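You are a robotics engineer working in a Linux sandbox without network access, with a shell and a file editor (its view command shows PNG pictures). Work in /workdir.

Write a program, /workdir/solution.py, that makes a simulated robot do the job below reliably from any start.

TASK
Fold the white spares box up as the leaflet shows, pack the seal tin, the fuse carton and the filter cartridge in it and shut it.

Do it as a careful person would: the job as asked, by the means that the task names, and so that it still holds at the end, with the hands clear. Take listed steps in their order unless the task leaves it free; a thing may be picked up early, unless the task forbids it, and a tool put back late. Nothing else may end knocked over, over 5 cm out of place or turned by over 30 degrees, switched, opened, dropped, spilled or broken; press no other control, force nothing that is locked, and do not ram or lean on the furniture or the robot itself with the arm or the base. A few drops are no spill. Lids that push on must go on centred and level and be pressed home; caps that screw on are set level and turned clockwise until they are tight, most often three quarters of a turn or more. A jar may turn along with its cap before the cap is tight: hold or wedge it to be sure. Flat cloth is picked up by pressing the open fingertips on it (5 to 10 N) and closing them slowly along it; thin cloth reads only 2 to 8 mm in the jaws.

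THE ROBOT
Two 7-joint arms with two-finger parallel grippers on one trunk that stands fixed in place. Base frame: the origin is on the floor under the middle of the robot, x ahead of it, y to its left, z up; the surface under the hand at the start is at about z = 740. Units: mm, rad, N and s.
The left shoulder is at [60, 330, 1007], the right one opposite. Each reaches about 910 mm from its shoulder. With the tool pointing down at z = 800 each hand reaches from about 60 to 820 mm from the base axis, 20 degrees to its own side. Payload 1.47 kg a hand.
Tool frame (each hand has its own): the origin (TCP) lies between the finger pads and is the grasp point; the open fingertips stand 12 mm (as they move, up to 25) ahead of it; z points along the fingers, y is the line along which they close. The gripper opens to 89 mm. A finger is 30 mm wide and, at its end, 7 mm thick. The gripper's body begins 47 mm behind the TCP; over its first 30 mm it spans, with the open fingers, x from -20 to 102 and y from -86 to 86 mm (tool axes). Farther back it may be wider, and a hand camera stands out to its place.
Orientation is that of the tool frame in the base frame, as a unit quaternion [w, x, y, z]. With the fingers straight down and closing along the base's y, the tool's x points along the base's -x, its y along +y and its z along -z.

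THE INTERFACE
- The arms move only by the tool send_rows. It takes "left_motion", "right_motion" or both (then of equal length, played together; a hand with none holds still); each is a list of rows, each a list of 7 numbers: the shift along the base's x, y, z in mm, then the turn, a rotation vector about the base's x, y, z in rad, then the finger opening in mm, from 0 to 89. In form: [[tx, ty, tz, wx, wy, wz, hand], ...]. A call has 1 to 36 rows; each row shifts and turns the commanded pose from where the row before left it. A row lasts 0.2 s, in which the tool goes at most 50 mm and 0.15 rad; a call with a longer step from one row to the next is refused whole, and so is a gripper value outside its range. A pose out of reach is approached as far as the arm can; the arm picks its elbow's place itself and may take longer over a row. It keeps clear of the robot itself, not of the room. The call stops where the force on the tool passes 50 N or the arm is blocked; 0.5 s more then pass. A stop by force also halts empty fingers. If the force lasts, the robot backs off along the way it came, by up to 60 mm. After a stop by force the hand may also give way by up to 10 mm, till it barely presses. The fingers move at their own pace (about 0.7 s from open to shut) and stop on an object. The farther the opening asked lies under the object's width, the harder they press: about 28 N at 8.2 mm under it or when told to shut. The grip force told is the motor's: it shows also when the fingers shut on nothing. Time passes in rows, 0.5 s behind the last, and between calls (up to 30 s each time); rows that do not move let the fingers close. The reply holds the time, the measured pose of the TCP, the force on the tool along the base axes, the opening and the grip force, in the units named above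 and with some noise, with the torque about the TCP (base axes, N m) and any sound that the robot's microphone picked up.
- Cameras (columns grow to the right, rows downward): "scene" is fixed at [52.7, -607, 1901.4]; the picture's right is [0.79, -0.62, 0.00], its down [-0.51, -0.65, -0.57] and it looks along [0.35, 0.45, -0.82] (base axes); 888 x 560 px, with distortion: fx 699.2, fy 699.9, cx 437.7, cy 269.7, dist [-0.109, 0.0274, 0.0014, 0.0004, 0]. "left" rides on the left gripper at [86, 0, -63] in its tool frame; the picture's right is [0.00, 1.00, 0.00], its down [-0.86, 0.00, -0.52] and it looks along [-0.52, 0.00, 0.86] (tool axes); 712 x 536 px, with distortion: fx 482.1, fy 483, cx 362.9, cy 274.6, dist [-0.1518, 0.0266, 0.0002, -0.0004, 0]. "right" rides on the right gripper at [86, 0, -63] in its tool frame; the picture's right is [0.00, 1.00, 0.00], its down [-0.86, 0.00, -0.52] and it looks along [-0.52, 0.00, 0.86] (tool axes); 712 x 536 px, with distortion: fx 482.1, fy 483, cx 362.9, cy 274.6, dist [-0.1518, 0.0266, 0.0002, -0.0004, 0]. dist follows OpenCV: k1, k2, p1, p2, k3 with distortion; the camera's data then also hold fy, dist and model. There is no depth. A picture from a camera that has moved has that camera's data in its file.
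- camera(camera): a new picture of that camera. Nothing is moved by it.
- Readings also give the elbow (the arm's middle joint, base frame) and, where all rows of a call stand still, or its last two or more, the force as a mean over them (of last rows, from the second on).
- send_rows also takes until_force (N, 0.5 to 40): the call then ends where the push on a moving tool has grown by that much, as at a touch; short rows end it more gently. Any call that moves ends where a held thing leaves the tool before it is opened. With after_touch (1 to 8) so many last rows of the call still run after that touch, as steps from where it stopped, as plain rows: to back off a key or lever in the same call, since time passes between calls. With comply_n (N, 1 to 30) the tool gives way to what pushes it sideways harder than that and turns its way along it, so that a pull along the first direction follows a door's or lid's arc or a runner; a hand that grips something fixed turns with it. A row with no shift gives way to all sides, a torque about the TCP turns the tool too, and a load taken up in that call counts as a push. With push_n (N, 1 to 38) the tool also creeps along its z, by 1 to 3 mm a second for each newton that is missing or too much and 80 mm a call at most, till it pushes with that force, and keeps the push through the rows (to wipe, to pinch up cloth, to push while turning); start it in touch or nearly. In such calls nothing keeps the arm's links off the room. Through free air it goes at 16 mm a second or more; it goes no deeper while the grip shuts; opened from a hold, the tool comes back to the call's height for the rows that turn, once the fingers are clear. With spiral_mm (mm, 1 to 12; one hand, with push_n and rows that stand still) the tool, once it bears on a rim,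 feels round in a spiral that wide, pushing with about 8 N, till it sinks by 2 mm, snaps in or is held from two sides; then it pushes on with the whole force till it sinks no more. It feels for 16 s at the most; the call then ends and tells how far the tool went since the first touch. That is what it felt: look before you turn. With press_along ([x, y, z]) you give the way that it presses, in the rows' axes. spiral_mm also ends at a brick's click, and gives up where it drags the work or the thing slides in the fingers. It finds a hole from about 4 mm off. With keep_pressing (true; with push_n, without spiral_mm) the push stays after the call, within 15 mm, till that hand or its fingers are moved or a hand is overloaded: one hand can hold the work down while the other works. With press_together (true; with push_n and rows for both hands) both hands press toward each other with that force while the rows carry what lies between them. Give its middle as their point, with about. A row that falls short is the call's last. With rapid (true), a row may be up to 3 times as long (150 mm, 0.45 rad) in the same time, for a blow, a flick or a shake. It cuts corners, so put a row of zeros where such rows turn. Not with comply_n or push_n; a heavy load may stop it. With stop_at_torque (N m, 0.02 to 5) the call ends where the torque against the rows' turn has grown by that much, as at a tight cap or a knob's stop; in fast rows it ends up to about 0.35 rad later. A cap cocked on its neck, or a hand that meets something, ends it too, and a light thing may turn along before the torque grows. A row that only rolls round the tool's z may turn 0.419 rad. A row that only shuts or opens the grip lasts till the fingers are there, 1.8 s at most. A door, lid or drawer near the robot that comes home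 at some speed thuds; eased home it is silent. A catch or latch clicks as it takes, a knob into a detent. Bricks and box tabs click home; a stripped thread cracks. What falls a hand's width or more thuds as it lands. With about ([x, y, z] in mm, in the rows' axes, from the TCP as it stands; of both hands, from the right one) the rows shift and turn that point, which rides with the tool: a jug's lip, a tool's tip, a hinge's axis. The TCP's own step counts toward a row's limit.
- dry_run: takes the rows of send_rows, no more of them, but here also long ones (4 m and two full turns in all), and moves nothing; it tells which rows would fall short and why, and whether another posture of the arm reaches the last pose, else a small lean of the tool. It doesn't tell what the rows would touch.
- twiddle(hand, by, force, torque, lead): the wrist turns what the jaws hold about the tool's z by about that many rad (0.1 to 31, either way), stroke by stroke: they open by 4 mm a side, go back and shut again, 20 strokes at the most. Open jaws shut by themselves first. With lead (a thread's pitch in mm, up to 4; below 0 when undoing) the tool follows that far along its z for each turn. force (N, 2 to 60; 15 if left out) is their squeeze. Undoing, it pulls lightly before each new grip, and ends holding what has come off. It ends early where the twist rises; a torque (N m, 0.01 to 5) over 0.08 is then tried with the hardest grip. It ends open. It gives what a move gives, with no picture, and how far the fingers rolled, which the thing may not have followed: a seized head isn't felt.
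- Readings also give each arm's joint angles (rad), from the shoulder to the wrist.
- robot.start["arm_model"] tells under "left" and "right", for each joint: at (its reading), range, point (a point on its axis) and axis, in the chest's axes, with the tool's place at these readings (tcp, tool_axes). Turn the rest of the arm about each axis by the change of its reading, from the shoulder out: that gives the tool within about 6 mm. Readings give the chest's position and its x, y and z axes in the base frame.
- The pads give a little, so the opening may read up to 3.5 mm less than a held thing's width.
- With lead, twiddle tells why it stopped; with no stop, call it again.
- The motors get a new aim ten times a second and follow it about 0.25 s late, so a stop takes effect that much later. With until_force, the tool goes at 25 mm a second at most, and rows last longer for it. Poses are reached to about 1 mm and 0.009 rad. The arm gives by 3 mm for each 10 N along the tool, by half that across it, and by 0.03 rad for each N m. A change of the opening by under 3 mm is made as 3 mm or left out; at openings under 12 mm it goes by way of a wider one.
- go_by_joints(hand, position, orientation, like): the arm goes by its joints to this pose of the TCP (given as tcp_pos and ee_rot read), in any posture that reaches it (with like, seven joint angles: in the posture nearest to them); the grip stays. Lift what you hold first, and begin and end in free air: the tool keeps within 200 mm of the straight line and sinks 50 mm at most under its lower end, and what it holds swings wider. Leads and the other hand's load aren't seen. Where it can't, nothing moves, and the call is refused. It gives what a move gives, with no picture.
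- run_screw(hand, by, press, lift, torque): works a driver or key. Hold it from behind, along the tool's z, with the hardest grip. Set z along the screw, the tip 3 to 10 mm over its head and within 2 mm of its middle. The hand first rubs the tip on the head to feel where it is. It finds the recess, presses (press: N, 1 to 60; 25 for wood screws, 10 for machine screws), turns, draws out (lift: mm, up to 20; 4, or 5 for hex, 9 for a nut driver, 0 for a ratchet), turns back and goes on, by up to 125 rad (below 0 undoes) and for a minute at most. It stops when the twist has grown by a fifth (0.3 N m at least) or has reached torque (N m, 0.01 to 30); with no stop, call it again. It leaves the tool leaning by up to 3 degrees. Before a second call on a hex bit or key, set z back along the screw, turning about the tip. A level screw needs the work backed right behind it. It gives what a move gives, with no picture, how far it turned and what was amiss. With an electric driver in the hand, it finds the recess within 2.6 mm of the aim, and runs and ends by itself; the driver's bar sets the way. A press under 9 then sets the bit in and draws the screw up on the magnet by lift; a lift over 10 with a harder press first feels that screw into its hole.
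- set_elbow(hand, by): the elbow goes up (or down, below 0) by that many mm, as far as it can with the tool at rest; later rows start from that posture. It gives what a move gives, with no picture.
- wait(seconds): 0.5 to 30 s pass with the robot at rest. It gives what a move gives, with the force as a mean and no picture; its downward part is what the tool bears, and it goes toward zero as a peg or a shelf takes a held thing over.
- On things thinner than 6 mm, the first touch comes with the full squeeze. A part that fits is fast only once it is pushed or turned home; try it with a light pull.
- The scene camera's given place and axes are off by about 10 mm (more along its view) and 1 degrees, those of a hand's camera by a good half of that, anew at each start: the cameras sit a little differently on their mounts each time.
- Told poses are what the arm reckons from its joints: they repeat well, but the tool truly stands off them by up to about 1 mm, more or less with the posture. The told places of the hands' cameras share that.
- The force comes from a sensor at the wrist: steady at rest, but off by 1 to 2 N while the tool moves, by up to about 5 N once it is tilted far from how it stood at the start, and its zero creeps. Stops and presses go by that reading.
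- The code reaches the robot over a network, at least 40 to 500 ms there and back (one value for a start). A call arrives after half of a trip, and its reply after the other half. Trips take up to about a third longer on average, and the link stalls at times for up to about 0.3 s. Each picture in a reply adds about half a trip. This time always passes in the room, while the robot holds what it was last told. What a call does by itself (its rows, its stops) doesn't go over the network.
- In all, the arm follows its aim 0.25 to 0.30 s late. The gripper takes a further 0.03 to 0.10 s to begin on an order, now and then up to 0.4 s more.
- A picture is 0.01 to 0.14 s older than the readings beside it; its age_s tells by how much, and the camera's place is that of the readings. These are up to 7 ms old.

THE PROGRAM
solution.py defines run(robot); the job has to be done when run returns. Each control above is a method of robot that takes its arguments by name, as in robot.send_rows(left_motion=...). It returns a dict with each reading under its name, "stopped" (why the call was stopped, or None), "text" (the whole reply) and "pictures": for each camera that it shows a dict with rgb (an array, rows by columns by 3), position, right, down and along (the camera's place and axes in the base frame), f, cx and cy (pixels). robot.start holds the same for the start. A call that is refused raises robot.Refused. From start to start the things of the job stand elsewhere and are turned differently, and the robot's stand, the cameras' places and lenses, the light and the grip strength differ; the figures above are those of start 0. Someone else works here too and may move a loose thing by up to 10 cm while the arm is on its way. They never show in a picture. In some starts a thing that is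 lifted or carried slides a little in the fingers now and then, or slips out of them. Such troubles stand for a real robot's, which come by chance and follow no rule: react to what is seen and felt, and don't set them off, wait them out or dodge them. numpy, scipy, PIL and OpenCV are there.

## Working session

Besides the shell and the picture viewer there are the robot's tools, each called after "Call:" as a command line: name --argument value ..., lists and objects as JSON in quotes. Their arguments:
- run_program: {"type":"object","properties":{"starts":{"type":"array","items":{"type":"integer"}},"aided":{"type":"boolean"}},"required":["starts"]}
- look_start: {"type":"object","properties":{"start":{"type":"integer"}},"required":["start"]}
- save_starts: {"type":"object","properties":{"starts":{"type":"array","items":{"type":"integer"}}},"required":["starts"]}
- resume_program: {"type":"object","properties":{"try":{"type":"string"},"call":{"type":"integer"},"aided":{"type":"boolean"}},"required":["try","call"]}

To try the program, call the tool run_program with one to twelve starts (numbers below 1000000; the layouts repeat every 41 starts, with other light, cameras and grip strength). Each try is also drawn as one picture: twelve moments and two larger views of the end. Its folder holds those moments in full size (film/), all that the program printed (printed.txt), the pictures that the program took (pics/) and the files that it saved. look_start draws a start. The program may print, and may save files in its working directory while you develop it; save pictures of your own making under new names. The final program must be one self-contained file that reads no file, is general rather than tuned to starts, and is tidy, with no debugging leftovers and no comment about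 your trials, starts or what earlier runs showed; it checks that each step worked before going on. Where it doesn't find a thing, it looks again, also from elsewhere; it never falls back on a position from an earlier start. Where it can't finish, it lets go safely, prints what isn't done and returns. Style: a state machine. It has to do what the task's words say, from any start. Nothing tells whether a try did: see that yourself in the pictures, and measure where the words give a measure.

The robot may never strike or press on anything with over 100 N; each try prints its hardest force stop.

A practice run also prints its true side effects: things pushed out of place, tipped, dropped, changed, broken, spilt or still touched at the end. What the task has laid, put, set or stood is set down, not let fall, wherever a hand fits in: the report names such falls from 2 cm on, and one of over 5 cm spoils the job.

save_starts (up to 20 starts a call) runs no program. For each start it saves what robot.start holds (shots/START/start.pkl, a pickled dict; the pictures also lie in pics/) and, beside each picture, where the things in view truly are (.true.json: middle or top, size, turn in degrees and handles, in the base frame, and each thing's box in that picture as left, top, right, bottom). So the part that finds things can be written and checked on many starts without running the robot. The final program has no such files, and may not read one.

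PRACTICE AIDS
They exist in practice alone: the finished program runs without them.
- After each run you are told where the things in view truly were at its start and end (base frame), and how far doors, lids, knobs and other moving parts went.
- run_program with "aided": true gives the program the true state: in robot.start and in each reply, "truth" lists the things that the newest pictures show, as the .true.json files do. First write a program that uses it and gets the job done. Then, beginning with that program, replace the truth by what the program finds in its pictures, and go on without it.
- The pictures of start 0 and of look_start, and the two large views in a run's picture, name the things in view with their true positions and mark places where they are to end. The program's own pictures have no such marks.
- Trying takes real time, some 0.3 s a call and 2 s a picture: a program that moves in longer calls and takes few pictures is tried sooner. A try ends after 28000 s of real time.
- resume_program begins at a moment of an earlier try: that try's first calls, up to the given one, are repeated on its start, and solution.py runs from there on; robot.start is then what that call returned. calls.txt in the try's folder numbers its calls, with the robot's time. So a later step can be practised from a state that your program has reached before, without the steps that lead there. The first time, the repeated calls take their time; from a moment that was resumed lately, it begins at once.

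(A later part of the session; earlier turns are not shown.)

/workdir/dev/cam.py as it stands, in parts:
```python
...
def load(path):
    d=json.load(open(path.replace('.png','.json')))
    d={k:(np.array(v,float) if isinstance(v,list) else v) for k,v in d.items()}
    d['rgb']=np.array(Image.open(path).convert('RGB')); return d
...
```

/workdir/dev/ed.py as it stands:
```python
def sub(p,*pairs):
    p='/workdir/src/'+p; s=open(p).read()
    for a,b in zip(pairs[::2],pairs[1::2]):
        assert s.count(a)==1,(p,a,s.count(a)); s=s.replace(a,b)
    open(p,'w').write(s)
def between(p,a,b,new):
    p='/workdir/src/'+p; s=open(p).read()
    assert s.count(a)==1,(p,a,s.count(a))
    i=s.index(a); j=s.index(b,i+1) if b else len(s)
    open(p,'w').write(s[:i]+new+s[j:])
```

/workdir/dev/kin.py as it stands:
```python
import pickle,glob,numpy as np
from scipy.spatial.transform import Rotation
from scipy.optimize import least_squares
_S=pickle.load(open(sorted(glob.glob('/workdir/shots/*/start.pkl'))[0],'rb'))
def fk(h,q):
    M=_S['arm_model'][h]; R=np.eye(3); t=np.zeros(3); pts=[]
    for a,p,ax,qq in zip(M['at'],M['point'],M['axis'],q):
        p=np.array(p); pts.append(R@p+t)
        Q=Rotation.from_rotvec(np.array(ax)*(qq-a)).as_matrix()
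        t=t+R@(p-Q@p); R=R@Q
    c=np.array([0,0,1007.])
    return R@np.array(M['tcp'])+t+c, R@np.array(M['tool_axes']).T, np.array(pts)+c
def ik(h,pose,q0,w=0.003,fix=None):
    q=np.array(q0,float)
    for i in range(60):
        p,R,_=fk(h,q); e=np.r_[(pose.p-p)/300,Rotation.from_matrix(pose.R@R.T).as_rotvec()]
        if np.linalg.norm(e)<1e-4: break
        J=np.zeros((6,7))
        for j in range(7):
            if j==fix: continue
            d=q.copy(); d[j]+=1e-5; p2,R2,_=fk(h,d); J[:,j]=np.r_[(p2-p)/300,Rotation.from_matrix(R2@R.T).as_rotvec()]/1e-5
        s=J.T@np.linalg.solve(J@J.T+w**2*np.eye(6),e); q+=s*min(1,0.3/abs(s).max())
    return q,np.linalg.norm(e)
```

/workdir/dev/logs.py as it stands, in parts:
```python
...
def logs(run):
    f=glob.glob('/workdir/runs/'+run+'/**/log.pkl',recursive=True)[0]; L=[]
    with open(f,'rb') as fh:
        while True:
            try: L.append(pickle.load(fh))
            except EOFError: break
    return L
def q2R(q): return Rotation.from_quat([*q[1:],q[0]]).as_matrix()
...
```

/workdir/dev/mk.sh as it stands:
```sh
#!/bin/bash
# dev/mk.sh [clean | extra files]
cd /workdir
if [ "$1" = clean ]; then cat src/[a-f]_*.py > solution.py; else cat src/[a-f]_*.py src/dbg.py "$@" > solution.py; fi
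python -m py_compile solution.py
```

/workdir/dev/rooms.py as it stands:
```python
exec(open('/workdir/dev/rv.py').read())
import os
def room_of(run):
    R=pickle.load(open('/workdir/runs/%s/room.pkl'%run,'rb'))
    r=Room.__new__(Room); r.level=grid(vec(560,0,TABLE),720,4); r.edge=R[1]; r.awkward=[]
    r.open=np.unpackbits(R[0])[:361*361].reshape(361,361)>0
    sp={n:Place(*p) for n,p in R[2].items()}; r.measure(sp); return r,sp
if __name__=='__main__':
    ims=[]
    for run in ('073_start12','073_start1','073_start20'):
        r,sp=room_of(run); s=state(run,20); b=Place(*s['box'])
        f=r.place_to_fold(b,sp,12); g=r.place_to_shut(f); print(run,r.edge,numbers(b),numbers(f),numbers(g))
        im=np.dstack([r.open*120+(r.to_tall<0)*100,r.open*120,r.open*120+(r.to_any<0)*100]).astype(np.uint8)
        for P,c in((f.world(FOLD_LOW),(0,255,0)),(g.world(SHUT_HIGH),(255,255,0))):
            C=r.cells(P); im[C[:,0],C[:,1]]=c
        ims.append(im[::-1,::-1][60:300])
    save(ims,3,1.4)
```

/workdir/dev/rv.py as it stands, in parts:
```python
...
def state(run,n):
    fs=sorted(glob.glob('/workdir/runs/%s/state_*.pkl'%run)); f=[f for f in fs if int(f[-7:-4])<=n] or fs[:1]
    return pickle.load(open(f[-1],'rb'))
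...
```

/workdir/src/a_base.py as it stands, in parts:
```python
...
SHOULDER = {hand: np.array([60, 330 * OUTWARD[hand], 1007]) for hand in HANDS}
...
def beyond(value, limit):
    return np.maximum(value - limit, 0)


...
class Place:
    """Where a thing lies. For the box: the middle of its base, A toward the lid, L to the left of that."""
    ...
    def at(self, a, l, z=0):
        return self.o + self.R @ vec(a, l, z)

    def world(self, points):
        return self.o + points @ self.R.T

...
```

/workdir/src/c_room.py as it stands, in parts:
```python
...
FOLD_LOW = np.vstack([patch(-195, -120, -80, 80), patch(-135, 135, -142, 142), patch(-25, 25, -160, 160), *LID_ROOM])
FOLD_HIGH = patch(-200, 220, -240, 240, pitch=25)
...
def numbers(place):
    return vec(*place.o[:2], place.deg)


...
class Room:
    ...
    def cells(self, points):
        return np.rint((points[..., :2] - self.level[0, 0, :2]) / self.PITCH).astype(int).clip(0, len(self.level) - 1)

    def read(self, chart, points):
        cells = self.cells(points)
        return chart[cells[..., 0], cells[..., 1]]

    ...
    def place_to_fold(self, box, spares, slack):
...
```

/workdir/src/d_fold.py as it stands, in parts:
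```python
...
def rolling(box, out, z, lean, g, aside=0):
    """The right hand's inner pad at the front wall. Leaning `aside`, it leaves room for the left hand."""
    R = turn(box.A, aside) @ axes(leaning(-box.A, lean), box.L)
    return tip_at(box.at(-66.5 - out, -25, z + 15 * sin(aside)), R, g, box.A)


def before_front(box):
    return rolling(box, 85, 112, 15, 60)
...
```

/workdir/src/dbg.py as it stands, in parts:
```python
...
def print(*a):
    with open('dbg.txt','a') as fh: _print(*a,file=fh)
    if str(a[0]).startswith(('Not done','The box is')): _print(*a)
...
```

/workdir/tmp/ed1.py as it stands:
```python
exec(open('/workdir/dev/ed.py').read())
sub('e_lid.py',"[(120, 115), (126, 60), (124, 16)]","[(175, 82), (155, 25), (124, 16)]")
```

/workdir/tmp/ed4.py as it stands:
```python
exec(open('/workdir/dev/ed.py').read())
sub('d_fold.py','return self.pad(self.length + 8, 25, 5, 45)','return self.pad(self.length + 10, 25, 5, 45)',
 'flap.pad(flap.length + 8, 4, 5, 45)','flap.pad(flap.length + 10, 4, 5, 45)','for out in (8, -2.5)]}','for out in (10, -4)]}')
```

```bash
cd /workdir && cat dev/rv.py | head -30; cat dev/logs.py; cat > tmp/pl.py <<'E'
exec(open('/workdir/dev/rooms.py').read().split("if __name__")[0])
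import glob
seen={}
for d in sorted(glob.glob('/workdir/runs/1[01]*_start*')):
    if os.path.exists(d+'/room.pkl'): seen[int(d.split('start')[1])%41]=d.split('/')[-1]
out=[]
for k,run in sorted(seen.items()):
    r,sp=room_of(run); f=sorted(glob.glob('/workdir/runs/%s/state_*.pkl'%run))[0]; b=Place(*pickle.load(open(f,'rb'))['box'])
    g=r.place_to_fold(b,sp,12); p=rolling(g,66,64,25,60); w=p.p-247*p.R[:,2]
    out.append('%d:e%.0f(%.0f,%.0f)%.0f'%(k,r.edge,*g.o[:2],np.linalg.norm(w-SHOULDER['left'])))
print(len(out),' '.join(out))
E
python tmp/pl.py
```

```text
# helpers to replay a run's pictures
import sys,pickle; sys.path.insert(0,'/workdir/dev')
from data import *
exec(''.join(open(f).read() for f in sorted(glob.glob('/workdir/src/[a-f]_*.py'))))
def state(run,n):
    fs=sorted(glob.glob('/workdir/runs/%s/state_*.pkl'%run)); f=[f for f in fs if int(f[-7:-4])<=n] or fs[:1]
    return pickle.load(open(f[-1],'rb'))
def lenses(run,n=999):
    L={h:Lens() for h in HANDS}
    for h,(fix,gain) in state(run,n)['lens'].items(): L[h].fix,L[h].gain=fix,gain
    return L
def views(run,*ns):
    L=lenses(run); out=[]
    for n in ns:
        fs=[f for f in sorted(glob.glob('/workdir/runs/%s/pics/*.png'%run),key=lambda f:int(f.split('/')[-1].split('_')[0])) if '/000_' not in f]
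        f=fs[len(fs)-len(cams(run))+[c[0] for c in cams(run)].index(n)]
        out.append(View(load(f),L[f.split('_')[-1][:-4]]))
    return out
from functools import lru_cache
@lru_cache
def cams(run):
    return [(n,kw['camera'],r['stack'],r['box']) for n,name,kw,r in logs(run) if name=='camera']
def px(v,P):
    x,y,_=np.moveaxis(v.sights(P),-1,0); k1,k2,p1,p2,k3=v.dist; r2=x*x+y*y; rad=1+r2*(k1+r2*k2)
    return np.stack([v.focal[0]*x*rad+v.centre[0],v.focal[1]*y*rad+v.centre[1]],-1)[r2<1.7]
def draw(v,*sets):
    im=v.rgb.clip(0,255).astype(np.uint8).copy()
    for P,c in sets:
        for q in px(v,P): cv2.circle(im,(int(round(q[0])),int(round(q[1]))),2,c,-1)
    return im
import pickle,glob,numpy as np
from scipy.spatial.transform import Rotation
def logs(run):
    f=glob.glob('/workdir/runs/'+run+'/**/log.pkl',recursive=True)[0]; L=[]
    with open(f,'rb') as fh:
        while True:
            try: L.append(pickle.load(fh))
            except EOFError: break
    return L
def q2R(q): return Rotation.from_quat([*q[1:],q[0]]).as_matrix()
def head(R):
    u=Rotation.align_vectors([[0,0,-1]],[R[:,2]])[0].apply(R[:,0]); return np.degrees(np.arctan2(u[1],u[0]))Traceback (most recent call last):
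  File "/workdir/tmp/pl.py", line 8, in <module>
    r,sp=room_of(run); f=sorted(glob.glob('/workdir/runs/%s/state_*.pkl'%run))[0]; b=Place(*pickle.load(open(f,'rb'))['box'])
                         ~~~~~~~~~~~~~~~~~~~~~~~~~~~~~~~~~~~~~~~~~~~~~~~~~~~~~^^^
IndexError: list index out of range
```

```bash
cd /workdir && sed -i "s|if os.path.exists(d+'/room.pkl')|if os.path.exists(d+'/room.pkl') and glob.glob(d+'/state_01*.pkl')|" tmp/pl.py && python tmp/pl.py
```

```text
41 0:e256(446,140)244 1:e308(498,160)257 2:e256(446,150)236 3:e356(506,140)277 4:e304(504,100)308 5:e304(494,100)303 6:e304(494,100)303 7:e304(494,140)270 8:e256(446,130)253 9:e356(506,70)335 10:e304(494,130)278 11:e356(496,50)347 12:e208(448,90)290 13:e256(446,40)336 14:e404(544,110)325 15:e256(446,60)317 16:e256(446,110)271 17:e256(446,160)227 18:e252(442,140)243 19:e352(492,120)285 20:e308(498,130)280 21:e256(446,100)280 22:e304(444,170)217 23:e304(444,170)217 24:e304(494,120)286 25:e356(496,160)256 26:e356(506,70)335 27:e304(494,110)294 28:e356(506,140)277 29:e304(454,140)248 30:e308(458,170)225 31:e356(506,140)277 32:e304(444,210)185 33:e404(544,110)325 34:e304(454,130)257 35:e304(504,80)325 36:e256(456,170)224 37:e304(494,100)303 38:e304(494,130)278 39:e208(455,120)204 40:e356(506,90)318
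```

```bash
cd /workdir && cat > tmp/ws.py <<'E'
import sys; sys.path.insert(0,'/workdir/dev')
from logs import *
S={'left':np.array([60,330,1007.]),'right':np.array([60,-330,1007.])}
for run in sys.argv[1:]:
    last={}; best={}
    for n,name,kw,r in logs(run):
        if name=='send_rows' and 'right_motion' in kw and last:
            p=np.array(last['right_tcp_pos'],float); R=q2R(last['right_ee_rot']); el=np.array(last['left_elbow'])
            up=np.linspace(S['left'],el,20)
            for i,row in enumerate(kw['right_motion']):
                p=p+row[:3]; R=Rotation.from_rotvec(row[3:6]).as_matrix()@R; w=p-247*R[:,2]
                d=np.linalg.norm(w-S['left']); d2=np.linalg.norm(up-w,axis=1).min()
                key='.'.join(r['stack'][:2])
                if d2<best.get(key,(1e9,))[0]: best[key]=(d2,d,n,i+1,np.round(w))
        last.update(r)
    print(run)
    for k,v in best.items():
        if v[0]<230: print('   %-32s arm %.0f shoulder %.0f #%d row %d %s'%(k,*v))
E
python tmp/ws.py 119_start32 119_start1016 119_start1023 119_start1014
```

```text
119_start32
   inspect_tray.locate              arm 141 shoulder 260 #204 row 3 [ 260.  211. 1122.]
   raise_front.fold_flap            arm 149 shoulder 215 #191 row 2 [ 233.  212. 1057.]
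   raise_front.raise_front_wall     arm 143 shoulder 251 #202 row 7 [ 259.  211. 1104.]
   roll_front.reach_round           arm 220 shoulder 220 #245 row 18 [ 196.  186. 1103.]
   roll_front.roll_inner_wall       arm 167 shoulder 215 #251 row 1 [ 196.  187. 1091.]
   back_off.let_go                  arm 167 shoulder 195 #236 row 2 [ 179.  186. 1062.]
   back_off.travel                  arm 162 shoulder 233 #237 row 2 [ 178.  185. 1146.]
119_start1016
   inspect_tray.locate              arm 143 shoulder 266 #185 row 3 [ 266.  207. 1122.]
   raise_front.fold_flap            arm 152 shoulder 222 #173 row 2 [ 239.  209. 1057.]
   raise_front.raise_front_wall     arm 146 shoulder 258 #183 row 7 [ 265.  208. 1105.]
   roll_front.reach_round           arm 226 shoulder 226 #190 row 18 [ 202.  183. 1103.]
   roll_front.roll_inner_wall       arm 173 shoulder 221 #196 row 1 [ 201.  181. 1089.]
119_start1023
   inspect_tray.locate              arm 115 shoulder 293 #121 row 3 [ 277.  171. 1122.]
   raise_front.fold_flap            arm 134 shoulder 250 #108 row 2 [ 253.  179. 1056.]
   raise_front.raise_front_wall     arm 122 shoulder 287 #119 row 7 [ 278.  170. 1104.]
   roll_front.roll_inner_wall       arm 155 shoulder 238 #132 row 1 [ 211.  165. 1089.]
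119_start1014
   inspect_tray.locate              arm 174 shoulder 292 #185 row 3 [ 276.  170. 1121.]
   raise_front.fold_flap            arm 181 shoulder 252 #173 row 2 [ 251.  173. 1057.]
   raise_front.raise_front_wall     arm 176 shoulder 285 #183 row 7 [ 276.  172. 1104.]
   roll_front.roll_inner_wall       arm 204 shoulder 254 #196 row 1 [ 215.  146. 1090.]
```

```bash
cd /workdir && sed -i 's/if d2<best.get(key,(1e9,))\[0\]: best\[key\]=(d2,d,n/if d<best.get(key,(1e9,))[0]: best[key]=(d,d2,n/; s/arm %.0f shoulder %.0f/shoulder %.0f arm %.0f/' tmp/ws.py && python tmp/ws.py 119_start32 119_start1016 119_start1023; python - <<'E'
import sys; sys.path.insert(0,'/workdir/dev')
from kin import *
import kin
print(kin._S['arm_model']['left'])
for h,q in (('left',[-0.33,0.52,0.62,1.94,-0.26,1.04,0.42]),('right',[0.44,0.73,1.01,1.91,-1.21,1.09,0.49]),('right',[0.46,0.7,0.96,1.92,-1.22,1.08,0.49])):
    print(h,np.round(fk(h,q)[2]).tolist(),np.round(fk(h,q)[0]))
E
```

```text
119_start32
   raise_front.fold_flap            shoulder 213 arm 156 #189 row 10 [ 233.  211. 1041.]
   roll_front.reach_round           shoulder 220 arm 220 #245 row 18 [ 196.  186. 1103.]
   roll_front.roll_inner_wall       shoulder 185 arm 169 #215 row 6 [ 173.  186. 1034.]
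   back_off.let_go                  shoulder 192 arm 169 #236 row 1 [ 179.  186. 1050.]
   back_off.travel                  shoulder 211 arm 163 #237 row 1 [ 178.  185. 1104.]
119_start1016
   raise_front.fold_flap            shoulder 219 arm 160 #171 row 10 [ 238.  207. 1040.]
   roll_front.reach_round           shoulder 226 arm 226 #190 row 18 [ 202.  183. 1103.]
   roll_front.roll_inner_wall       shoulder 192 arm 174 #196 row 6 [ 179.  182. 1035.]
119_start1023
   roll_front.roll_inner_wall       shoulder 207 arm 164 #132 row 6 [ 189.  170. 1034.]
{'at': [0.69359, -0.22166, -0.23632, 2.11167, -0.05428, 1.24582, -2.66075], 'range': [[-3.05433, 3.05433], [-2.02458, 2.05949], [-3.05433, 3.05433], [-0.05236, 3.15905], [-3.05433, 3.05433], [-1.65806, 3.10669], [-3.05433, 3.05433]], 'point': [[60.0, 330.0, 0.0], [60.0, 330.0, 0.0], [10.5, 371.2, 285.8], [56.6, 348.8, 297.1], [368.4, 191.2, 261.1], [368.4, 191.2, 261.1], [435.8, 156.1, 164.1]], 'axis': [[0.0, 0.0, -1.0], [0.6393, 0.7689, 0.0], [0.169, -0.1405, -0.9755], [0.4459, 0.8936, -0.0515], [-0.8406, 0.4378, 0.319], [0.462, 0.8869, 0.0], [-0.0003, 0.0001, 1.0]], 'slides': [False, False, False, False, False, False, False], 'tcp': [435.8, 156.0, 14.4], 'tool_axes': [[-1.0, -0.0007, -0.0003], [-0.0007, 1.0, -0.0001], [0.0003, -0.0001, -1.0]]}
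left [[60.0, 330.0, 1007.0], [60.0, 330.0, 1007.0], [198.0, 377.0, 1261.0], [243.0, 360.0, 1240.0], [516.0, 241.0, 1055.0], [516.0, 241.0, 1055.0], [558.0, 209.0, 944.0]] [520. 209. 799.]
right [[60.0, -330.0, 1007.0], [60.0, -330.0, 1007.0], [237.0, -247.0, 1225.0], [237.0, -198.0, 1207.0], [211.0, 117.0, 1053.0], [211.0, 117.0, 1053.0], [216.0, 185.0, 950.0]] [275. 186. 812.]
right [[60.0, -330.0, 1007.0], [60.0, -330.0, 1007.0], [229.0, -246.0, 1231.0], [231.0, -197.0, 1212.0], [215.0, 113.0, 1049.0], [215.0, 113.0, 1049.0], [225.0, 180.0, 946.0]] [289. 179. 810.]
```

```bash
cd /workdir && ls runs/119_start32/film; cat dev/res.py; grep -n "dry_run" dev/*.py tmp/*.py | head
```

```text
00_0s.png
01_32s.png
02_59s.png
03_87s.png
04_119s.png
05_152s.png
06_185s.png
07_233s.png
08_290s.png
09_361s.png
10_451s.png
11_556s.png
# dev/res.py RUN CALL STATE [python lines run on job] : builds a solution.py that resumes RUN after CALL in STATE
import sys,base64,zlib,os,subprocess
exec(open('/workdir/dev/rv.py').read())
run,n,st=sys.argv[1],int(sys.argv[2]),sys.argv[3]
S=state(run,n); f='/workdir/runs/%s/room.pkl'%run
if os.path.exists(f): R=pickle.load(open(f,'rb'))
else:
    s0=state(run,13); r=Room(views(run,*[c[0] for c in cams(run) if c[0]<=13]),Place(*s0['box'])); R=(np.packbits(r.open),r.edge,s0['spares'])
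def plain(x):
    if isinstance(x,dict): return {k:plain(v) for k,v in x.items()}
    if isinstance(x,(list,tuple)): return [plain(v) for v in x]
    if isinstance(x,np.ndarray): return x.tolist()
    if isinstance(x,np.generic): return x.item()
    return x
blob=base64.b64encode(zlib.compress(bytes(R[0]))).decode()
open('/workdir/tmp/resume.py','w').write('''
import base64,zlib
def run(robot):
    global JOB
    job=JOB=Job(spy(robot)); S=%r; R=%r
    for h,(fix,gain) in S['lens'].items(): job.lenses[h].fix,job.lenses[h].gain=vec(*fix),vec(*gain)
    job.box=Place(*S['box']); job.spares={n:Place(*p) for n,p in S['spares'].items()}; job.undone=S['undone']
    job.folded=S.get('folded',{}); job.arms.floor=S.get('floor',{'left':1.5,'right':1.5}); job.visits['turn_tray']=int(abs(job.box.deg-90)<20 and 'packing the spares' not in job.undone)
    job.arms.heard=S.get('heard','click' if 'folding the box' not in job.undone else '')
    r=job.room=Room.__new__(Room); r.level=grid(vec(560,0,TABLE),720,4); r.edge=R[0]; r.awkward=[]
    r.open=np.unpackbits(np.frombuffer(zlib.decompress(base64.b64decode(%r)),np.uint8))[:361*361].reshape(361,361)>0
    r.measure({n:Place(*p) for n,p in R[1].items()})
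    with open('room.pkl','wb') as fh: pickle.dump((np.packbits(r.open),r.edge,R[1]),fh)
    %s
    job.run(%r)
'''%(plain(S),plain(R[1:]),blob,'; '.join(sys.argv[4:]) or 'pass',st))
subprocess.run(['/workdir/dev/mk.sh','tmp/resume.py',*os.environ.get('X','').split()])
```

```bash
cd /workdir && python - <<'E'
exec(open('/workdir/dev/ed.py').read())
sub('d_fold.py','''    """The right hand's inner pad at the front wall. Leaning `aside`, it leaves room for the left hand."""
''','''    """The right hand's inner pad at the front wall. Leaning `aside`, it leaves room for the left hand.

    Before a box that lies far to the left, that lean also keeps the wrist off the left shoulder.
    """
    aside += np.interp(out, [0, 50], [0, beyond(box.at(-150, 0)[1], 120) / 9])
''')
E
cat > tmp/pl2.py <<'E'
exec(open('/workdir/dev/rooms.py').read().split("if __name__")[0])
for run,bx in (('119_start32',(445,211,0)),('119_start1014',(458,170,0)),('119_start1020',(456,170,0))):
    r,sp=room_of(run); sp={n:Place(*p) for n,p in state(run,200)['spares'].items()}; b=Place(*bx)
    p=rolling(b,66,64,25,60); print(run,np.linalg.norm(p.p-247*p.R[:,2]-SHOULDER['left']))
    for n in (0,1,2,3,4,6,9,16,30):
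        r.awkward=[b]*n; g=r.place_to_fold(b,sp,20); print('  ',n,numbers(g),'any',r.read(r.to_any,g.world(FOLD_LOW)).min(),'tall',r.read(r.to_tall,g.world(FOLD_HIGH)).min())
r,sp=room_of('119_start32'); f=Place(445,211,0)
im=np.dstack([r.open*120+(r.to_tall<0)*100,r.open*120,r.open*120+(r.to_any<0)*100]).astype(np.uint8)
for P,c in((f.world(FOLD_LOW),(0,255,0)),(f.world(FOLD_HIGH),(255,255,0))):
    C=r.cells(P); im[C[:,0],C[:,1]]=c
cv2.imwrite('/workdir/tmp/v.png',cv2.resize(im[::-1,::-1,::-1][60:300],None,fx=2.5,fy=2.5,interpolation=0))
E
python tmp/pl2.py; X="" python dev/res.py 119_start32 208 plan "job.fold='roll_front'; job.flat=False"
```

```text
119_start32 217.37776247973576
   0 [445. 211.   0.] any 12.0 tall -40.0
   1 [445. 211.   0.] any 12.0 tall -40.0
   2 [445. 211.   0.] any 12.0 tall -40.0
   3 [445. 211.   0.] any 12.0 tall -40.0
   4 [445. 211.   0.] any 12.0 tall -40.0
   6 [445. 211.   0.] any 12.0 tall -40.0
   9 [445. 211.   0.] any 12.0 tall -40.0
   16 [445. 211.   0.] any 12.0 tall -40.0
   30 [484. 210.   0.] any 4.0 tall -80.0
119_start1014 243.65539681024532
   0 [458. 170.   0.] any 20.0 tall 34.17601498127012
   1 [458. 170.   0.] any 20.0 tall 34.17601498127012
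   2 [458. 170.   0.] any 20.0 tall 34.17601498127012
   3 [458. 170.   0.] any 20.0 tall 34.17601498127012
   4 [458. 170.   0.] any 20.0 tall 34.17601498127012
   6 [498. 160.   0.] any 8.0 tall 8.94427190999916
   9 [498. 160.   0.] any 8.0 tall 8.94427190999916
   16 [498. 160.   0.] any 8.0 tall 8.94427190999916
   30 [498. 160.   0.] any 8.0 tall 8.94427190999916
119_start1020 242.63467818612375
   0 [456. 170.   0.] any 16.0 tall -52.15361924162119
   1 [456. 170.   0.] any 16.0 tall -52.15361924162119
   2 [456. 170.   0.] any 16.0 tall -52.15361924162119
   3 [496. 170.   0.] any 16.0 tall -53.36665625650534
   4 [496. 170.   0.] any 16.0 tall -53.36665625650534
   6 [496. 170.   0.] any 16.0 tall -53.36665625650534
   9 [496. 170.   0.] any 16.0 tall -53.36665625650534
   16 [496. 170.   0.] any 16.0 tall -53.36665625650534
   30 [496. 170.   0.] any 16.0 tall -53.36665625650534
```

View /workdir/tmp/v.png

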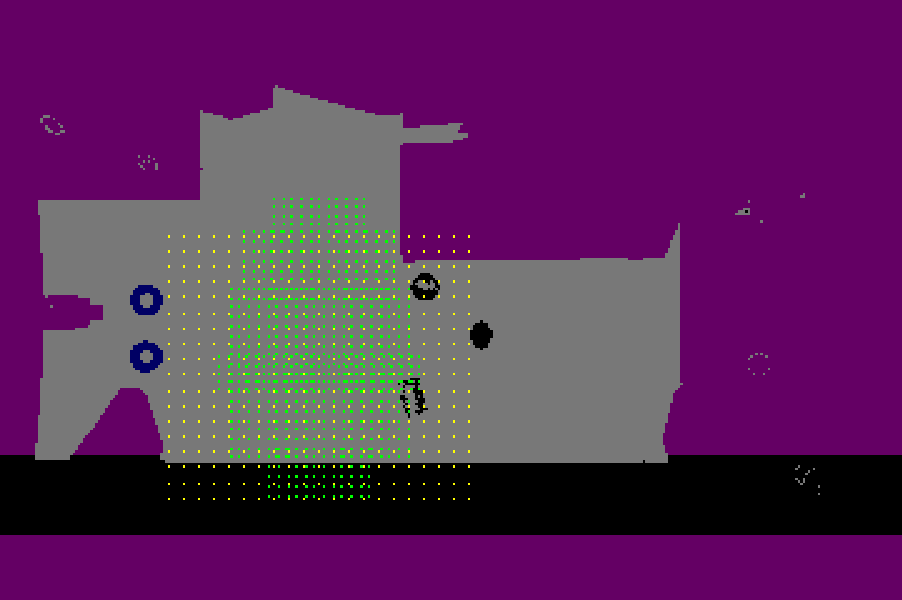

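Call:
resume_program --try "119_start32" --call 208 --aided true

```text
start 32: the program ran to its end; ended at 761 s after 186 calls; force stops 0; side effects: none; picture: runs/120_start32/film.png
truly, at the start (base frame, mm): white spares box middle [591.0, 226.0, 741.0], turned -76.0 degrees; seal tin middle [506.0, -44.0, 750.0], turned 62.0 degrees; white spares box inside top [593.0, 227.0, 743.0], turned -76.0 degrees; fuse carton middle [408.0, 61.0, 750.0], turned 15.0 degrees; filter cartridge middle [584.0, 41.0, 750.0], turned 94.0 degrees; white spares box right front ear middle [528.0, 100.0, 741.0], turned to -0.0 degrees (shut 90.0, open 0.0); box leaflet middle [722.0, -129.0, 873.0], turned -89.0 degrees; white spares box left front ear middle [475.0, 307.0, 741.0], turned to -0.0 degrees (shut 90.0, open 0.0); white spares box right side middle [618.0, 123.0, 741.0], turned to -0.0 degrees (shut 90.0, open 0.0); white spares box inner wall middle [446.0, 189.0, 741.0], turned to -0.0 degrees (shut 90.0, open 0.0); white spares box left side middle [565.0, 330.0, 741.0], turned to -0.0 degrees (shut 90.0, open 0.0); knurled piston nut middle [542.0, 613.0, 872.0], turned -90.0 degrees; white spares box wall top middle [474.0, 196.0, 741.0], turned to -0.0 degrees (shut 90.0, open 0.0); worn seal middle [472.0, 488.0, 745.0], turned 90.0 degrees; follower plate middle [542.0, 613.0, 858.0], turned 90.0 degrees; white spares box front wall middle [502.0, 203.0, 741.0], turned to -0.0 degrees (shut 90.0, open 0.0)
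truly, at the end (base frame, mm): white spares box middle [457.0, 21.0, 741.0], turned 0.0 degrees; knurled piston nut middle [542.0, 613.0, 872.0], turned -90.0 degrees; grease tub middle [282.0, -420.0, 764.0], turned -90.0 degrees; follower plate middle [542.0, 613.0, 858.0], turned 90.0 degrees; new seal middle [542.0, 613.0, 847.0], turned 90.0 degrees; guide ring middle [542.0, 613.0, 834.0], turned 90.0 degrees; oil bottle middle [282.0, -568.0, 785.0], turned -90.0 degrees; care caddy middle [462.0, -545.0, 750.0], turned -90.0 degrees; worn seal middle [472.0, 488.0, 745.0], turned 90.0 degrees; new seal middle [542.0, 613.0, 820.0], turned 90.0 degrees; worn seal middle [562.0, 488.0, 745.0], turned 90.0 degrees; purple nozzle brush middle [282.0, -675.0, 793.0], turned -90.0 degrees
truly, parts that move: white spares box right front ear turns from 90 (shut) to 0 (open) degrees: -0 at the start, -22.5 to 154.3 on the way, 89.6 at the end; white spares box left front ear turns from 90 (shut) to 0 (open) degrees: -0 at the start, -26.7 to 154.7 on the way, 89.6 at the end; white spares box right side turns from 90 (shut) to 0 (open) degrees: -0 at the start, -0.1 to 145.2 on the way, 89.9 at the end; white spares box inner wall turns from 90 (shut) to 0 (open) degrees: -0 at the start, -0.1 to 110.1 on the way, 89.9 at the end; white spares box left side turns from 90 (shut) to 0 (open) degrees: -0 at the start, -0 to 146.8 on the way, 89.3 at the end; white spares box wall top turns from 90 (shut) to 0 (open) degrees: -0 at the start, -0 to 97.7 on the way, 89.3 at the end; white spares box front wall turns from 90 (shut) to 0 (open) degrees: -0 at the start, -0.1 to 90.5 on the way, 89.4 at the end; white spares box back wall turns from 90 (shut) to 0 (open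) degrees: -0 at the start, -0.6 to 90.5 on the way, 87.5 at the end
The box is folded, packed and shut.
```

```bash
cd /workdir && python dev/log.py 119_start1014 98 105 both; python - <<'E'
import sys; sys.path.insert(0,'/workdir/dev')
from logs import *
for run,a,b in (('119_start1014',100,104),('117_start968',108,111)):
    for n,name,kw,r in logs(run):
        if a<=n<=b: print(run,n,{k:v for k,v in kw.items() if 'motion' not in k},len(kw.get('right_motion',[])),np.round(kw.get('right_motion',[[0]])[0],2),r['stopped'],r['right_tcp_pos'],r['right_wrist_force'],r['right_width'],r['right_joint angles'],r['time_s'])
E
```

```text
100 t171 hold.shift |l -1,119,62 f=0,-0,-0 w46.4 |r 1,-13,12 f=1,0,0 w51.3   | 
101 t172 hold.press |l -1,119,62 f=0,-0,-0 w46.4 |r 2,-12,10 f=1,-1,2 w48.4 STOP  | @459,172,1
102 t174 hold.press |l -1,118,62 f=0,-0,0 w46.4 |r 4,-8,8 f=-3,-2,20 w52.4   | @461,175,0
103 t175 hold.press |l -1,118,62 f=0,-0,0 w46.4 |r 3,-8,8 f=-2,-0,25 w52.8   | 
104 t177 fold_flap.lift_flap |l -1,118,6 f=0,-0,0 w46.4 |r 3,-8,8 f=-2,-0,24 w52.8   | 
105 t179 lift_flap.lower |l -1,118,3 f=0,-0,0 w46.4 |r 3,-8,8 f=-2,-2,26 w52.4 STOP  | 
119_start1014 100 {} 2 [ 0.   0.  -6.5  0.   0.   0.  50. ] None [460.8, 148.1, 772.0] [1.0, 0.4, 0.4] 51.3 [0.307, 0.716, 0.545, 1.902, -0.033, 0.309, 2.281] 170.7
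119_start1014 101 {'push_n': 26, 'keep_pressing': True, 'press_along': [0.0, 0.0, -1.0]} 4 [ 0.  0.  0.  0.  0.  0. 50.] stopped in row 4 (right hand): the force on the tool passed its limit at 50 N (the readings are from after the stop); the commanded pose is now the measured one [461.7, 149.0, 770.4] [1.1, -0.6, 1.7] 48.4 [0.314, 0.723, 0.539, 1.894, -0.03, 0.311, 2.276] 172.1
119_start1014 102 {'push_n': 26, 'keep_pressing': True, 'press_along': [0.0, 0.0, -1.0]} 3 [ 0. -0.  0.  0.  0.  0. 50.] None [463.4, 153.2, 768.4] [-2.9, -2.3, 20.1] 52.4 [0.318, 0.738, 0.539, 1.883, -0.026, 0.297, 2.265] 174.1
119_start1014 103 {'push_n': 26, 'keep_pressing': True, 'press_along': [0.0, 0.0, -1.0]} 3 [-0.81 -0.56  0.    0.    0.    0.   50.  ] None [462.9, 153.1, 768.3] [-1.8, -0.4, 24.7] 52.8 [0.316, 0.737, 0.541, 1.894, -0.024, 0.279, 2.264] 175.4
119_start1014 104 {} 0 [0] None [462.5, 153.3, 768.2] [-1.7, -0.1, 24.3] 52.8 [0.318, 0.735, 0.539, 1.895, -0.024, 0.278, 2.264] 177.0
117_start968 108 {} 2 [ 0.   0.  -6.5  0.   0.   0.  50. ] None [496.5, 145.1, 772.2] [0.2, -0.4, -0.3] 49.7 [0.087, 0.899, 0.764, 1.752, -0.48, 0.456, 2.51] 203.8
117_start968 109 {'push_n': 26, 'keep_pressing': True, 'press_along': [0.0, 0.0, -1.0]} 4 [ 0.  0.  0.  0.  0.  0. 50.] stopped in row 4 (right hand): the force on the tool passed its limit at 50 N (the readings are from after the stop); the commanded pose is now the measured one [498.6, 149.2, 770.7] [-0.2, -0.6, 0.9] 49.7 [0.103, 0.908, 0.756, 1.733, -0.471, 0.456, 2.499] 205.6
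117_start968 110 {'push_n': 26, 'keep_pressing': True, 'press_along': [0.0, 0.0, -1.0]} 3 [-0. -0.  0.  0.  0.  0. 50.] None [499.6, 149.9, 769.8] [-4.9, -7.6, 23.3] 52.4 [0.105, 0.916, 0.756, 1.724, -0.466, 0.456, 2.487] 207.1
117_start968 111 {'push_n': 26, 'keep_pressing': True, 'press_along': [0.0, 0.0, -1.0]} 3 [-1.06 -1.5   0.    0.    0.    0.   50.  ] None [498.3, 149.8, 769.9] [-1.1, -1.0, 22.9] 52.0 [0.103, 0.906, 0.749, 1.749, -0.471, 0.422, 2.496] 208.5
```

```bash
cd /workdir && dev/mk.sh && cp -r src old/src_120
```

```text
(no output)
```

Call:
run_program --starts '[1057,1098,1047,1048,1055,1061,1042,1064,1026,1050,1027,1054]' --aided true

```text
start 1057: the program ran to its end; ended at 808 s after 391 calls; force stops 0; side effects: none; picture: runs/121_start1057/film.png
truly, at the start (base frame, mm): white spares box middle [591.0, 226.0, 741.0], turned -76.0 degrees; seal tin middle [506.0, -44.0, 750.0], turned 62.0 degrees; white spares box inside top [593.0, 227.0, 743.0], turned -76.0 degrees; fuse carton middle [408.0, 61.0, 750.0], turned 15.0 degrees; filter cartridge middle [584.0, 41.0, 750.0], turned 94.0 degrees; white spares box left front ear middle [475.0, 307.0, 741.0], turned to -0.0 degrees (shut 90.0, open 0.0); white spares box wall top middle [474.0, 196.0, 741.0], turned to -0.0 degrees (shut 90.0, open 0.0); white spares box inner wall middle [446.0, 189.0, 741.0], turned to -0.0 degrees (shut 90.0, open 0.0); white spares box front wall middle [502.0, 203.0, 741.0], turned to -0.0 degrees (shut 90.0, open 0.0); white spares box left side middle [565.0, 330.0, 741.0], turned to -0.0 degrees (shut 90.0, open 0.0); box leaflet middle [722.0, -129.0, 873.0], turned -89.0 degrees; worn seal middle [472.0, 488.0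, 745.0], turned 90.0 degrees; white spares box right front ear middle [528.0, 99.0, 741.0], turned to -0.0 degrees (shut 90.0, open 0.0); knurled piston nut middle [542.0, 613.0, 872.0], turned -90.0 degrees; worn seal middle [562.0, 488.0, 745.0], turned 90.0 degrees; follower plate middle [542.0, 612.0, 858.0], turned 90.0 degrees
truly, at the end (base frame, mm): white spares box middle [460.0, 22.0, 741.0], turned 0.0 degrees; knurled piston nut middle [542.0, 613.0, 872.0], turned -90.0 degrees; grease tub middle [282.0, -420.0, 764.0], turned -90.0 degrees; follower plate middle [542.0, 612.0, 858.0], turned 90.0 degrees; new seal middle [542.0, 612.0, 847.0], turned 90.0 degrees; guide ring middle [542.0, 612.0, 834.0], turned 90.0 degrees; oil bottle middle [282.0, -568.0, 785.0], turned -90.0 degrees; care caddy middle [462.0, -545.0, 750.0], turned -90.0 degrees; worn seal middle [472.0, 488.0, 745.0], turned 90.0 degrees; new seal middle [542.0, 612.0, 820.0], turned 90.0 degrees; worn seal middle [562.0, 488.0, 745.0], turned 90.0 degrees; purple nozzle brush middle [282.0, -675.0, 793.0], turned -90.0 degrees
truly, parts that move: white spares box left front ear turns from 90 (shut) to 0 (open) degrees: -0 at the start, -25.7 to 153.7 on the way, 89.6 at the end; white spares box wall top turns from 90 (shut) to 0 (open) degrees: -0 at the start, -0.1 to 95.3 on the way, 91.8 at the end; white spares box inner wall turns from 90 (shut) to 0 (open) degrees: -0 at the start, -0 to 109.8 on the way, 87.4 at the end; white spares box front wall turns from 90 (shut) to 0 (open) degrees: -0 at the start, -0.1 to 90.5 on the way, 89.4 at the end; white spares box left side turns from 90 (shut) to 0 (open) degrees: -0 at the start, -0 to 146.4 on the way, 89.5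 at the end; white spares box right front ear turns from 90 (shut) to 0 (open) degrees: -0 at the start, -24 to 154.3 on the way, 89.6 at the end; white spares box right side turns from 90 (shut) to 0 (open) degrees: -0 at the start, -0.1 to 145.8 on the way, 90.2 at the end; white spares box back wall turns from 90 (shut) to 0 (open) degrees: -0 at the start, -0.5 to 90.5 on the way, 87.6 at the end
The box is folded, packed and shut.

start 1098: the program ran to its end; ended at 712 s after 373 calls; force stops 0; side effects: none; picture: runs/121_start1098/film.png
truly, at the start (base frame, mm): white spares box middle [591.0, 226.0, 741.0], turned -76.0 degrees; seal tin middle [506.0, -44.0, 750.0], turned 62.0 degrees; white spares box inside top [593.0, 227.0, 743.0], turned -76.0 degrees; fuse carton middle [408.0, 61.0, 750.0], turned 15.0 degrees; filter cartridge middle [584.0, 41.0, 750.0], turned 94.0 degrees; white spares box left front ear middle [475.0, 307.0, 741.0], turned to -0.0 degrees (shut 90.0, open 0.0); white spares box inner wall middle [446.0, 189.0, 741.0], turned to -0.0 degrees (shut 90.0, open 0.0); white spares box wall top middle [474.0, 196.0, 741.0], turned to -0.0 degrees (shut 90.0, open 0.0); white spares box front wall middle [502.0, 203.0, 741.0], turned to -0.0 degrees (shut 90.0, open 0.0); white spares box right front ear middle [528.0, 99.0, 741.0], turned to -0.0 degrees (shut 90.0, open 0.0); white spares box left side middle [565.0, 330.0, 741.0], turned to -0.0 degrees (shut 90.0, open 0.0); worn seal middle [472.0, 488.0, 745.0], turned 90.0 degrees; box leaflet middle [722.0, -129.0, 873.0], turned -89.0 degrees; knurled piston nut middle [542.0, 613.0, 872.0], turned -90.0 degrees; white spares box right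 side middle [618.0, 122.0, 741.0], turned to -0.0 degrees (shut 90.0, open 0.0); follower plate middle [542.0, 612.0, 858.0], turned 90.0 degrees
truly, at the end (base frame, mm): white spares box middle [456.0, 22.0, 741.0], turned -1.0 degrees; knurled piston nut middle [542.0, 613.0, 872.0], turned -90.0 degrees; grease tub middle [282.0, -420.0, 764.0], turned -90.0 degrees; follower plate middle [542.0, 612.0, 858.0], turned 90.0 degrees; new seal middle [542.0, 612.0, 847.0], turned 90.0 degrees; guide ring middle [542.0, 612.0, 834.0], turned 90.0 degrees; oil bottle middle [282.0, -568.0, 785.0], turned -90.0 degrees; care caddy middle [462.0, -545.0, 750.0], turned -90.0 degrees; new seal middle [542.0, 612.0, 820.0], turned 90.0 degrees; worn seal middle [562.0, 488.0, 745.0], turned 90.0 degrees; purple nozzle brush middle [282.0, -675.0, 793.0], turned -90.0 degrees
truly, parts that move: white spares box left front ear turns from 90 (shut) to 0 (open) degrees: -0 at the start, -25.4 to 153.2 on the way, 89.6 at the end; white spares box inner wall turns from 90 (shut) to 0 (open) degrees: -0 at the start, -0 to 109.8 on the way, 89.8 at the end; white spares box wall top turns from 90 (shut) to 0 (open) degrees: -0 at the start, -0.2 to 97.7 on the way, 89.4 at the end; white spares box front wall turns from 90 (shut) to 0 (open) degrees: -0 at the start, -0.1 to 90.5 on the way, 89.4 at the end; white spares box right front ear turns from 90 (shut) to 0 (open) degrees: -0 at the start, -22.1 to 156.8 on the way, 89.6 at the end; white spares box left side turns from 90 (shut) to 0 (open) degrees: -0 at the start, -0 to 146.3 on the way, 89.3 at the end; white spares box right side turns from 90 (shut) to 0 (open) degrees: -0 at the start, -0.1 to 145.1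 on the way, 90.1 at the end; white spares box back wall turns from 90 (shut) to 0 (open) degrees: -0 at the start, -0.6 to 90.5 on the way, 87.5 at the end
The box is folded, packed and shut.

start 1047: the program ran to its end; ended at 687 s after 369 calls; force stops 0; side effects: none; picture: runs/121_start1047/film.png
truly, at the start (base frame, mm): white spares box middle [522.0, 235.0, 741.0], turned -76.0 degrees; seal tin middle [445.0, 22.0, 750.0], turned 89.0 degrees; white spares box inside top [523.0, 235.0, 743.0], turned -76.0 degrees; fuse carton middle [370.0, 33.0, 750.0], turned -85.0 degrees; filter cartridge middle [557.0, 28.0, 750.0], turned -153.0 degrees; white spares box left front ear middle [406.0, 316.0, 741.0], turned to -0.0 degrees (shut 90.0, open 0.0); white spares box inner wall middle [376.0, 198.0, 741.0], turned to -0.0 degrees (shut 90.0, open 0.0); white spares box wall top middle [404.0, 205.0, 741.0], turned to -0.0 degrees (shut 90.0, open 0.0); white spares box front wall middle [432.0, 212.0, 741.0], turned to -0.0 degrees (shut 90.0, open 0.0); white spares box left side middle [496.0, 339.0, 741.0], turned to -0.0 degrees (shut 90.0, open 0.0); white spares box right front ear middle [458.0, 108.0, 741.0], turned to -0.0 degrees (shut 90.0, open 0.0); worn seal middle [472.0, 488.0, 745.0], turned 90.0 degrees; white spares box left back ear middle [585.0, 361.0, 741.0], turned to 0.0 degrees (shut 90.0, open 0.0); white spares box right side middle [548.0, 131.0, 741.0], turned to -0.0 degrees (shut 90.0, open 0.0); white spares box back wall middle [611.0, 257.0, 741.0], turned to -0.0 degrees (shut 90.0, open 0.0); knurled piston nut middle [542.0, 613.0, 872.0], turned -90.0 degrees
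truly, at the end (base frame, mm): white spares box middle [465.0, 20.0, 741.0], turned 0.0 degrees; grease tub middle [282.0, -420.0, 764.0], turned -90.0 degrees; oil bottle middle [282.0, -568.0, 785.0], turned -90.0 degrees; care caddy middle [462.0, -545.0, 750.0], turned -90.0 degrees; purple nozzle brush middle [282.0, -675.0, 793.0], turned -90.0 degrees
truly, parts that move: white spares box left front ear turns from 90 (shut) to 0 (open) degrees: -0 at the start, -27.3 to 154.1 on the way, 89.6 at the end; white spares box inner wall turns from 90 (shut) to 0 (open) degrees: -0 at the start, -0 to 109.8 on the way, 89.8 at the end; white spares box wall top turns from 90 (shut) to 0 (open) degrees: -0 at the start, -0 to 95.2 on the way, 89.4 at the end; white spares box front wall turns from 90 (shut) to 0 (open) degrees: -0 at the start, -0.1 to 90.5 on the way, 89.4 at the end; white spares box left side turns from 90 (shut) to 0 (open) degrees: -0 at the start, -0 to 147 on the way, 90.8 at the end; white spares box right front ear turns from 90 (shut) to 0 (open) degrees: -0 at the start, -21.8 to 155.5 on the way, 89.6 at the end; white spares box left back ear turns from 90 (shut) to 0 (open) degrees: 0 at the start, -27.3 to 162.1 on the way, 89.5 at the end; white spares box right side turns from 90 (shut) to 0 (open) degrees: -0 at the start, -0.1 to 145.1 on the way, 89.7 at the end
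The box is folded, packed and shut.

start 1048: the program ran to its end; ended at 650 s after 357 calls; force stops 0; side effects: none; picture: runs/121_start1048/film.png
truly, at the start (base frame, mm): white spares box middle [530.0, 202.0, 741.0], turned -86.0 degrees; seal tin middle [353.0, -115.0, 750.0], turned 120.0 degrees; white spares box inside top [532.0, 202.0, 743.0], turned -86.0 degrees; fuse carton middle [374.0, -40.0, 750.0], turned 7.0 degrees; filter cartridge middle [515.0, -2.0, 750.0], turned 157.0 degrees; white spares box wall top middle [410.0, 193.0, 741.0], turned to -0.0 degrees (shut 90.0, open 0.0); white spares box front wall middle [438.0, 195.0, 741.0], turned to -0.0 degrees (shut 90.0, open 0.0); white spares box inner wall middle [381.0, 191.0, 741.0], turned to -0.0 degrees (shut 90.0, open 0.0); white spares box left front ear middle [431.0, 302.0, 741.0], turned to -0.0 degrees (shut 90.0, open 0.0); white spares box right front ear middle [446.0, 88.0, 741.0], turned to -0.0 degrees (shut 90.0, open 0.0); white spares box left side middle [523.0, 308.0, 741.0], turned to -0.0 degrees (shut 90.0, open 0.0); white spares box right side middle [538.0, 95.0, 741.0], turned to -0.0 degrees (shut 90.0, open 0.0); box leaflet middle [763.0, -165.0, 873.0], turned -81.0 degrees; white spares box back wall middle [623.0, 208.0, 741.0], turned to -0.0 degrees (shut 90.0, open 0.0); white spares box left back ear middle [615.0, 315.0, 741.0], turned to 0.0 degrees (shut 90.0, open 0.0); white spares box right back ear middle [629.0, 101.0, 741.0], turned to 0.0 degrees (shut 90.0, open 0.0)
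truly, at the end (base frame, mm): white spares box middle [458.0, 34.0, 741.0], turned 0.0 degrees; grease tub middle [282.0, -470.0, 764.0], turned -90.0 degrees; worn seal middle [472.0, 438.0, 745.0], turned 90.0 degrees; care caddy middle [462.0, -595.0, 750.0], turned -90.0 degrees; oil bottle middle [282.0, -618.0, 785.0], turned -90.0 degrees; worn seal middle [562.0, 438.0, 745.0], turned 90.0 degrees
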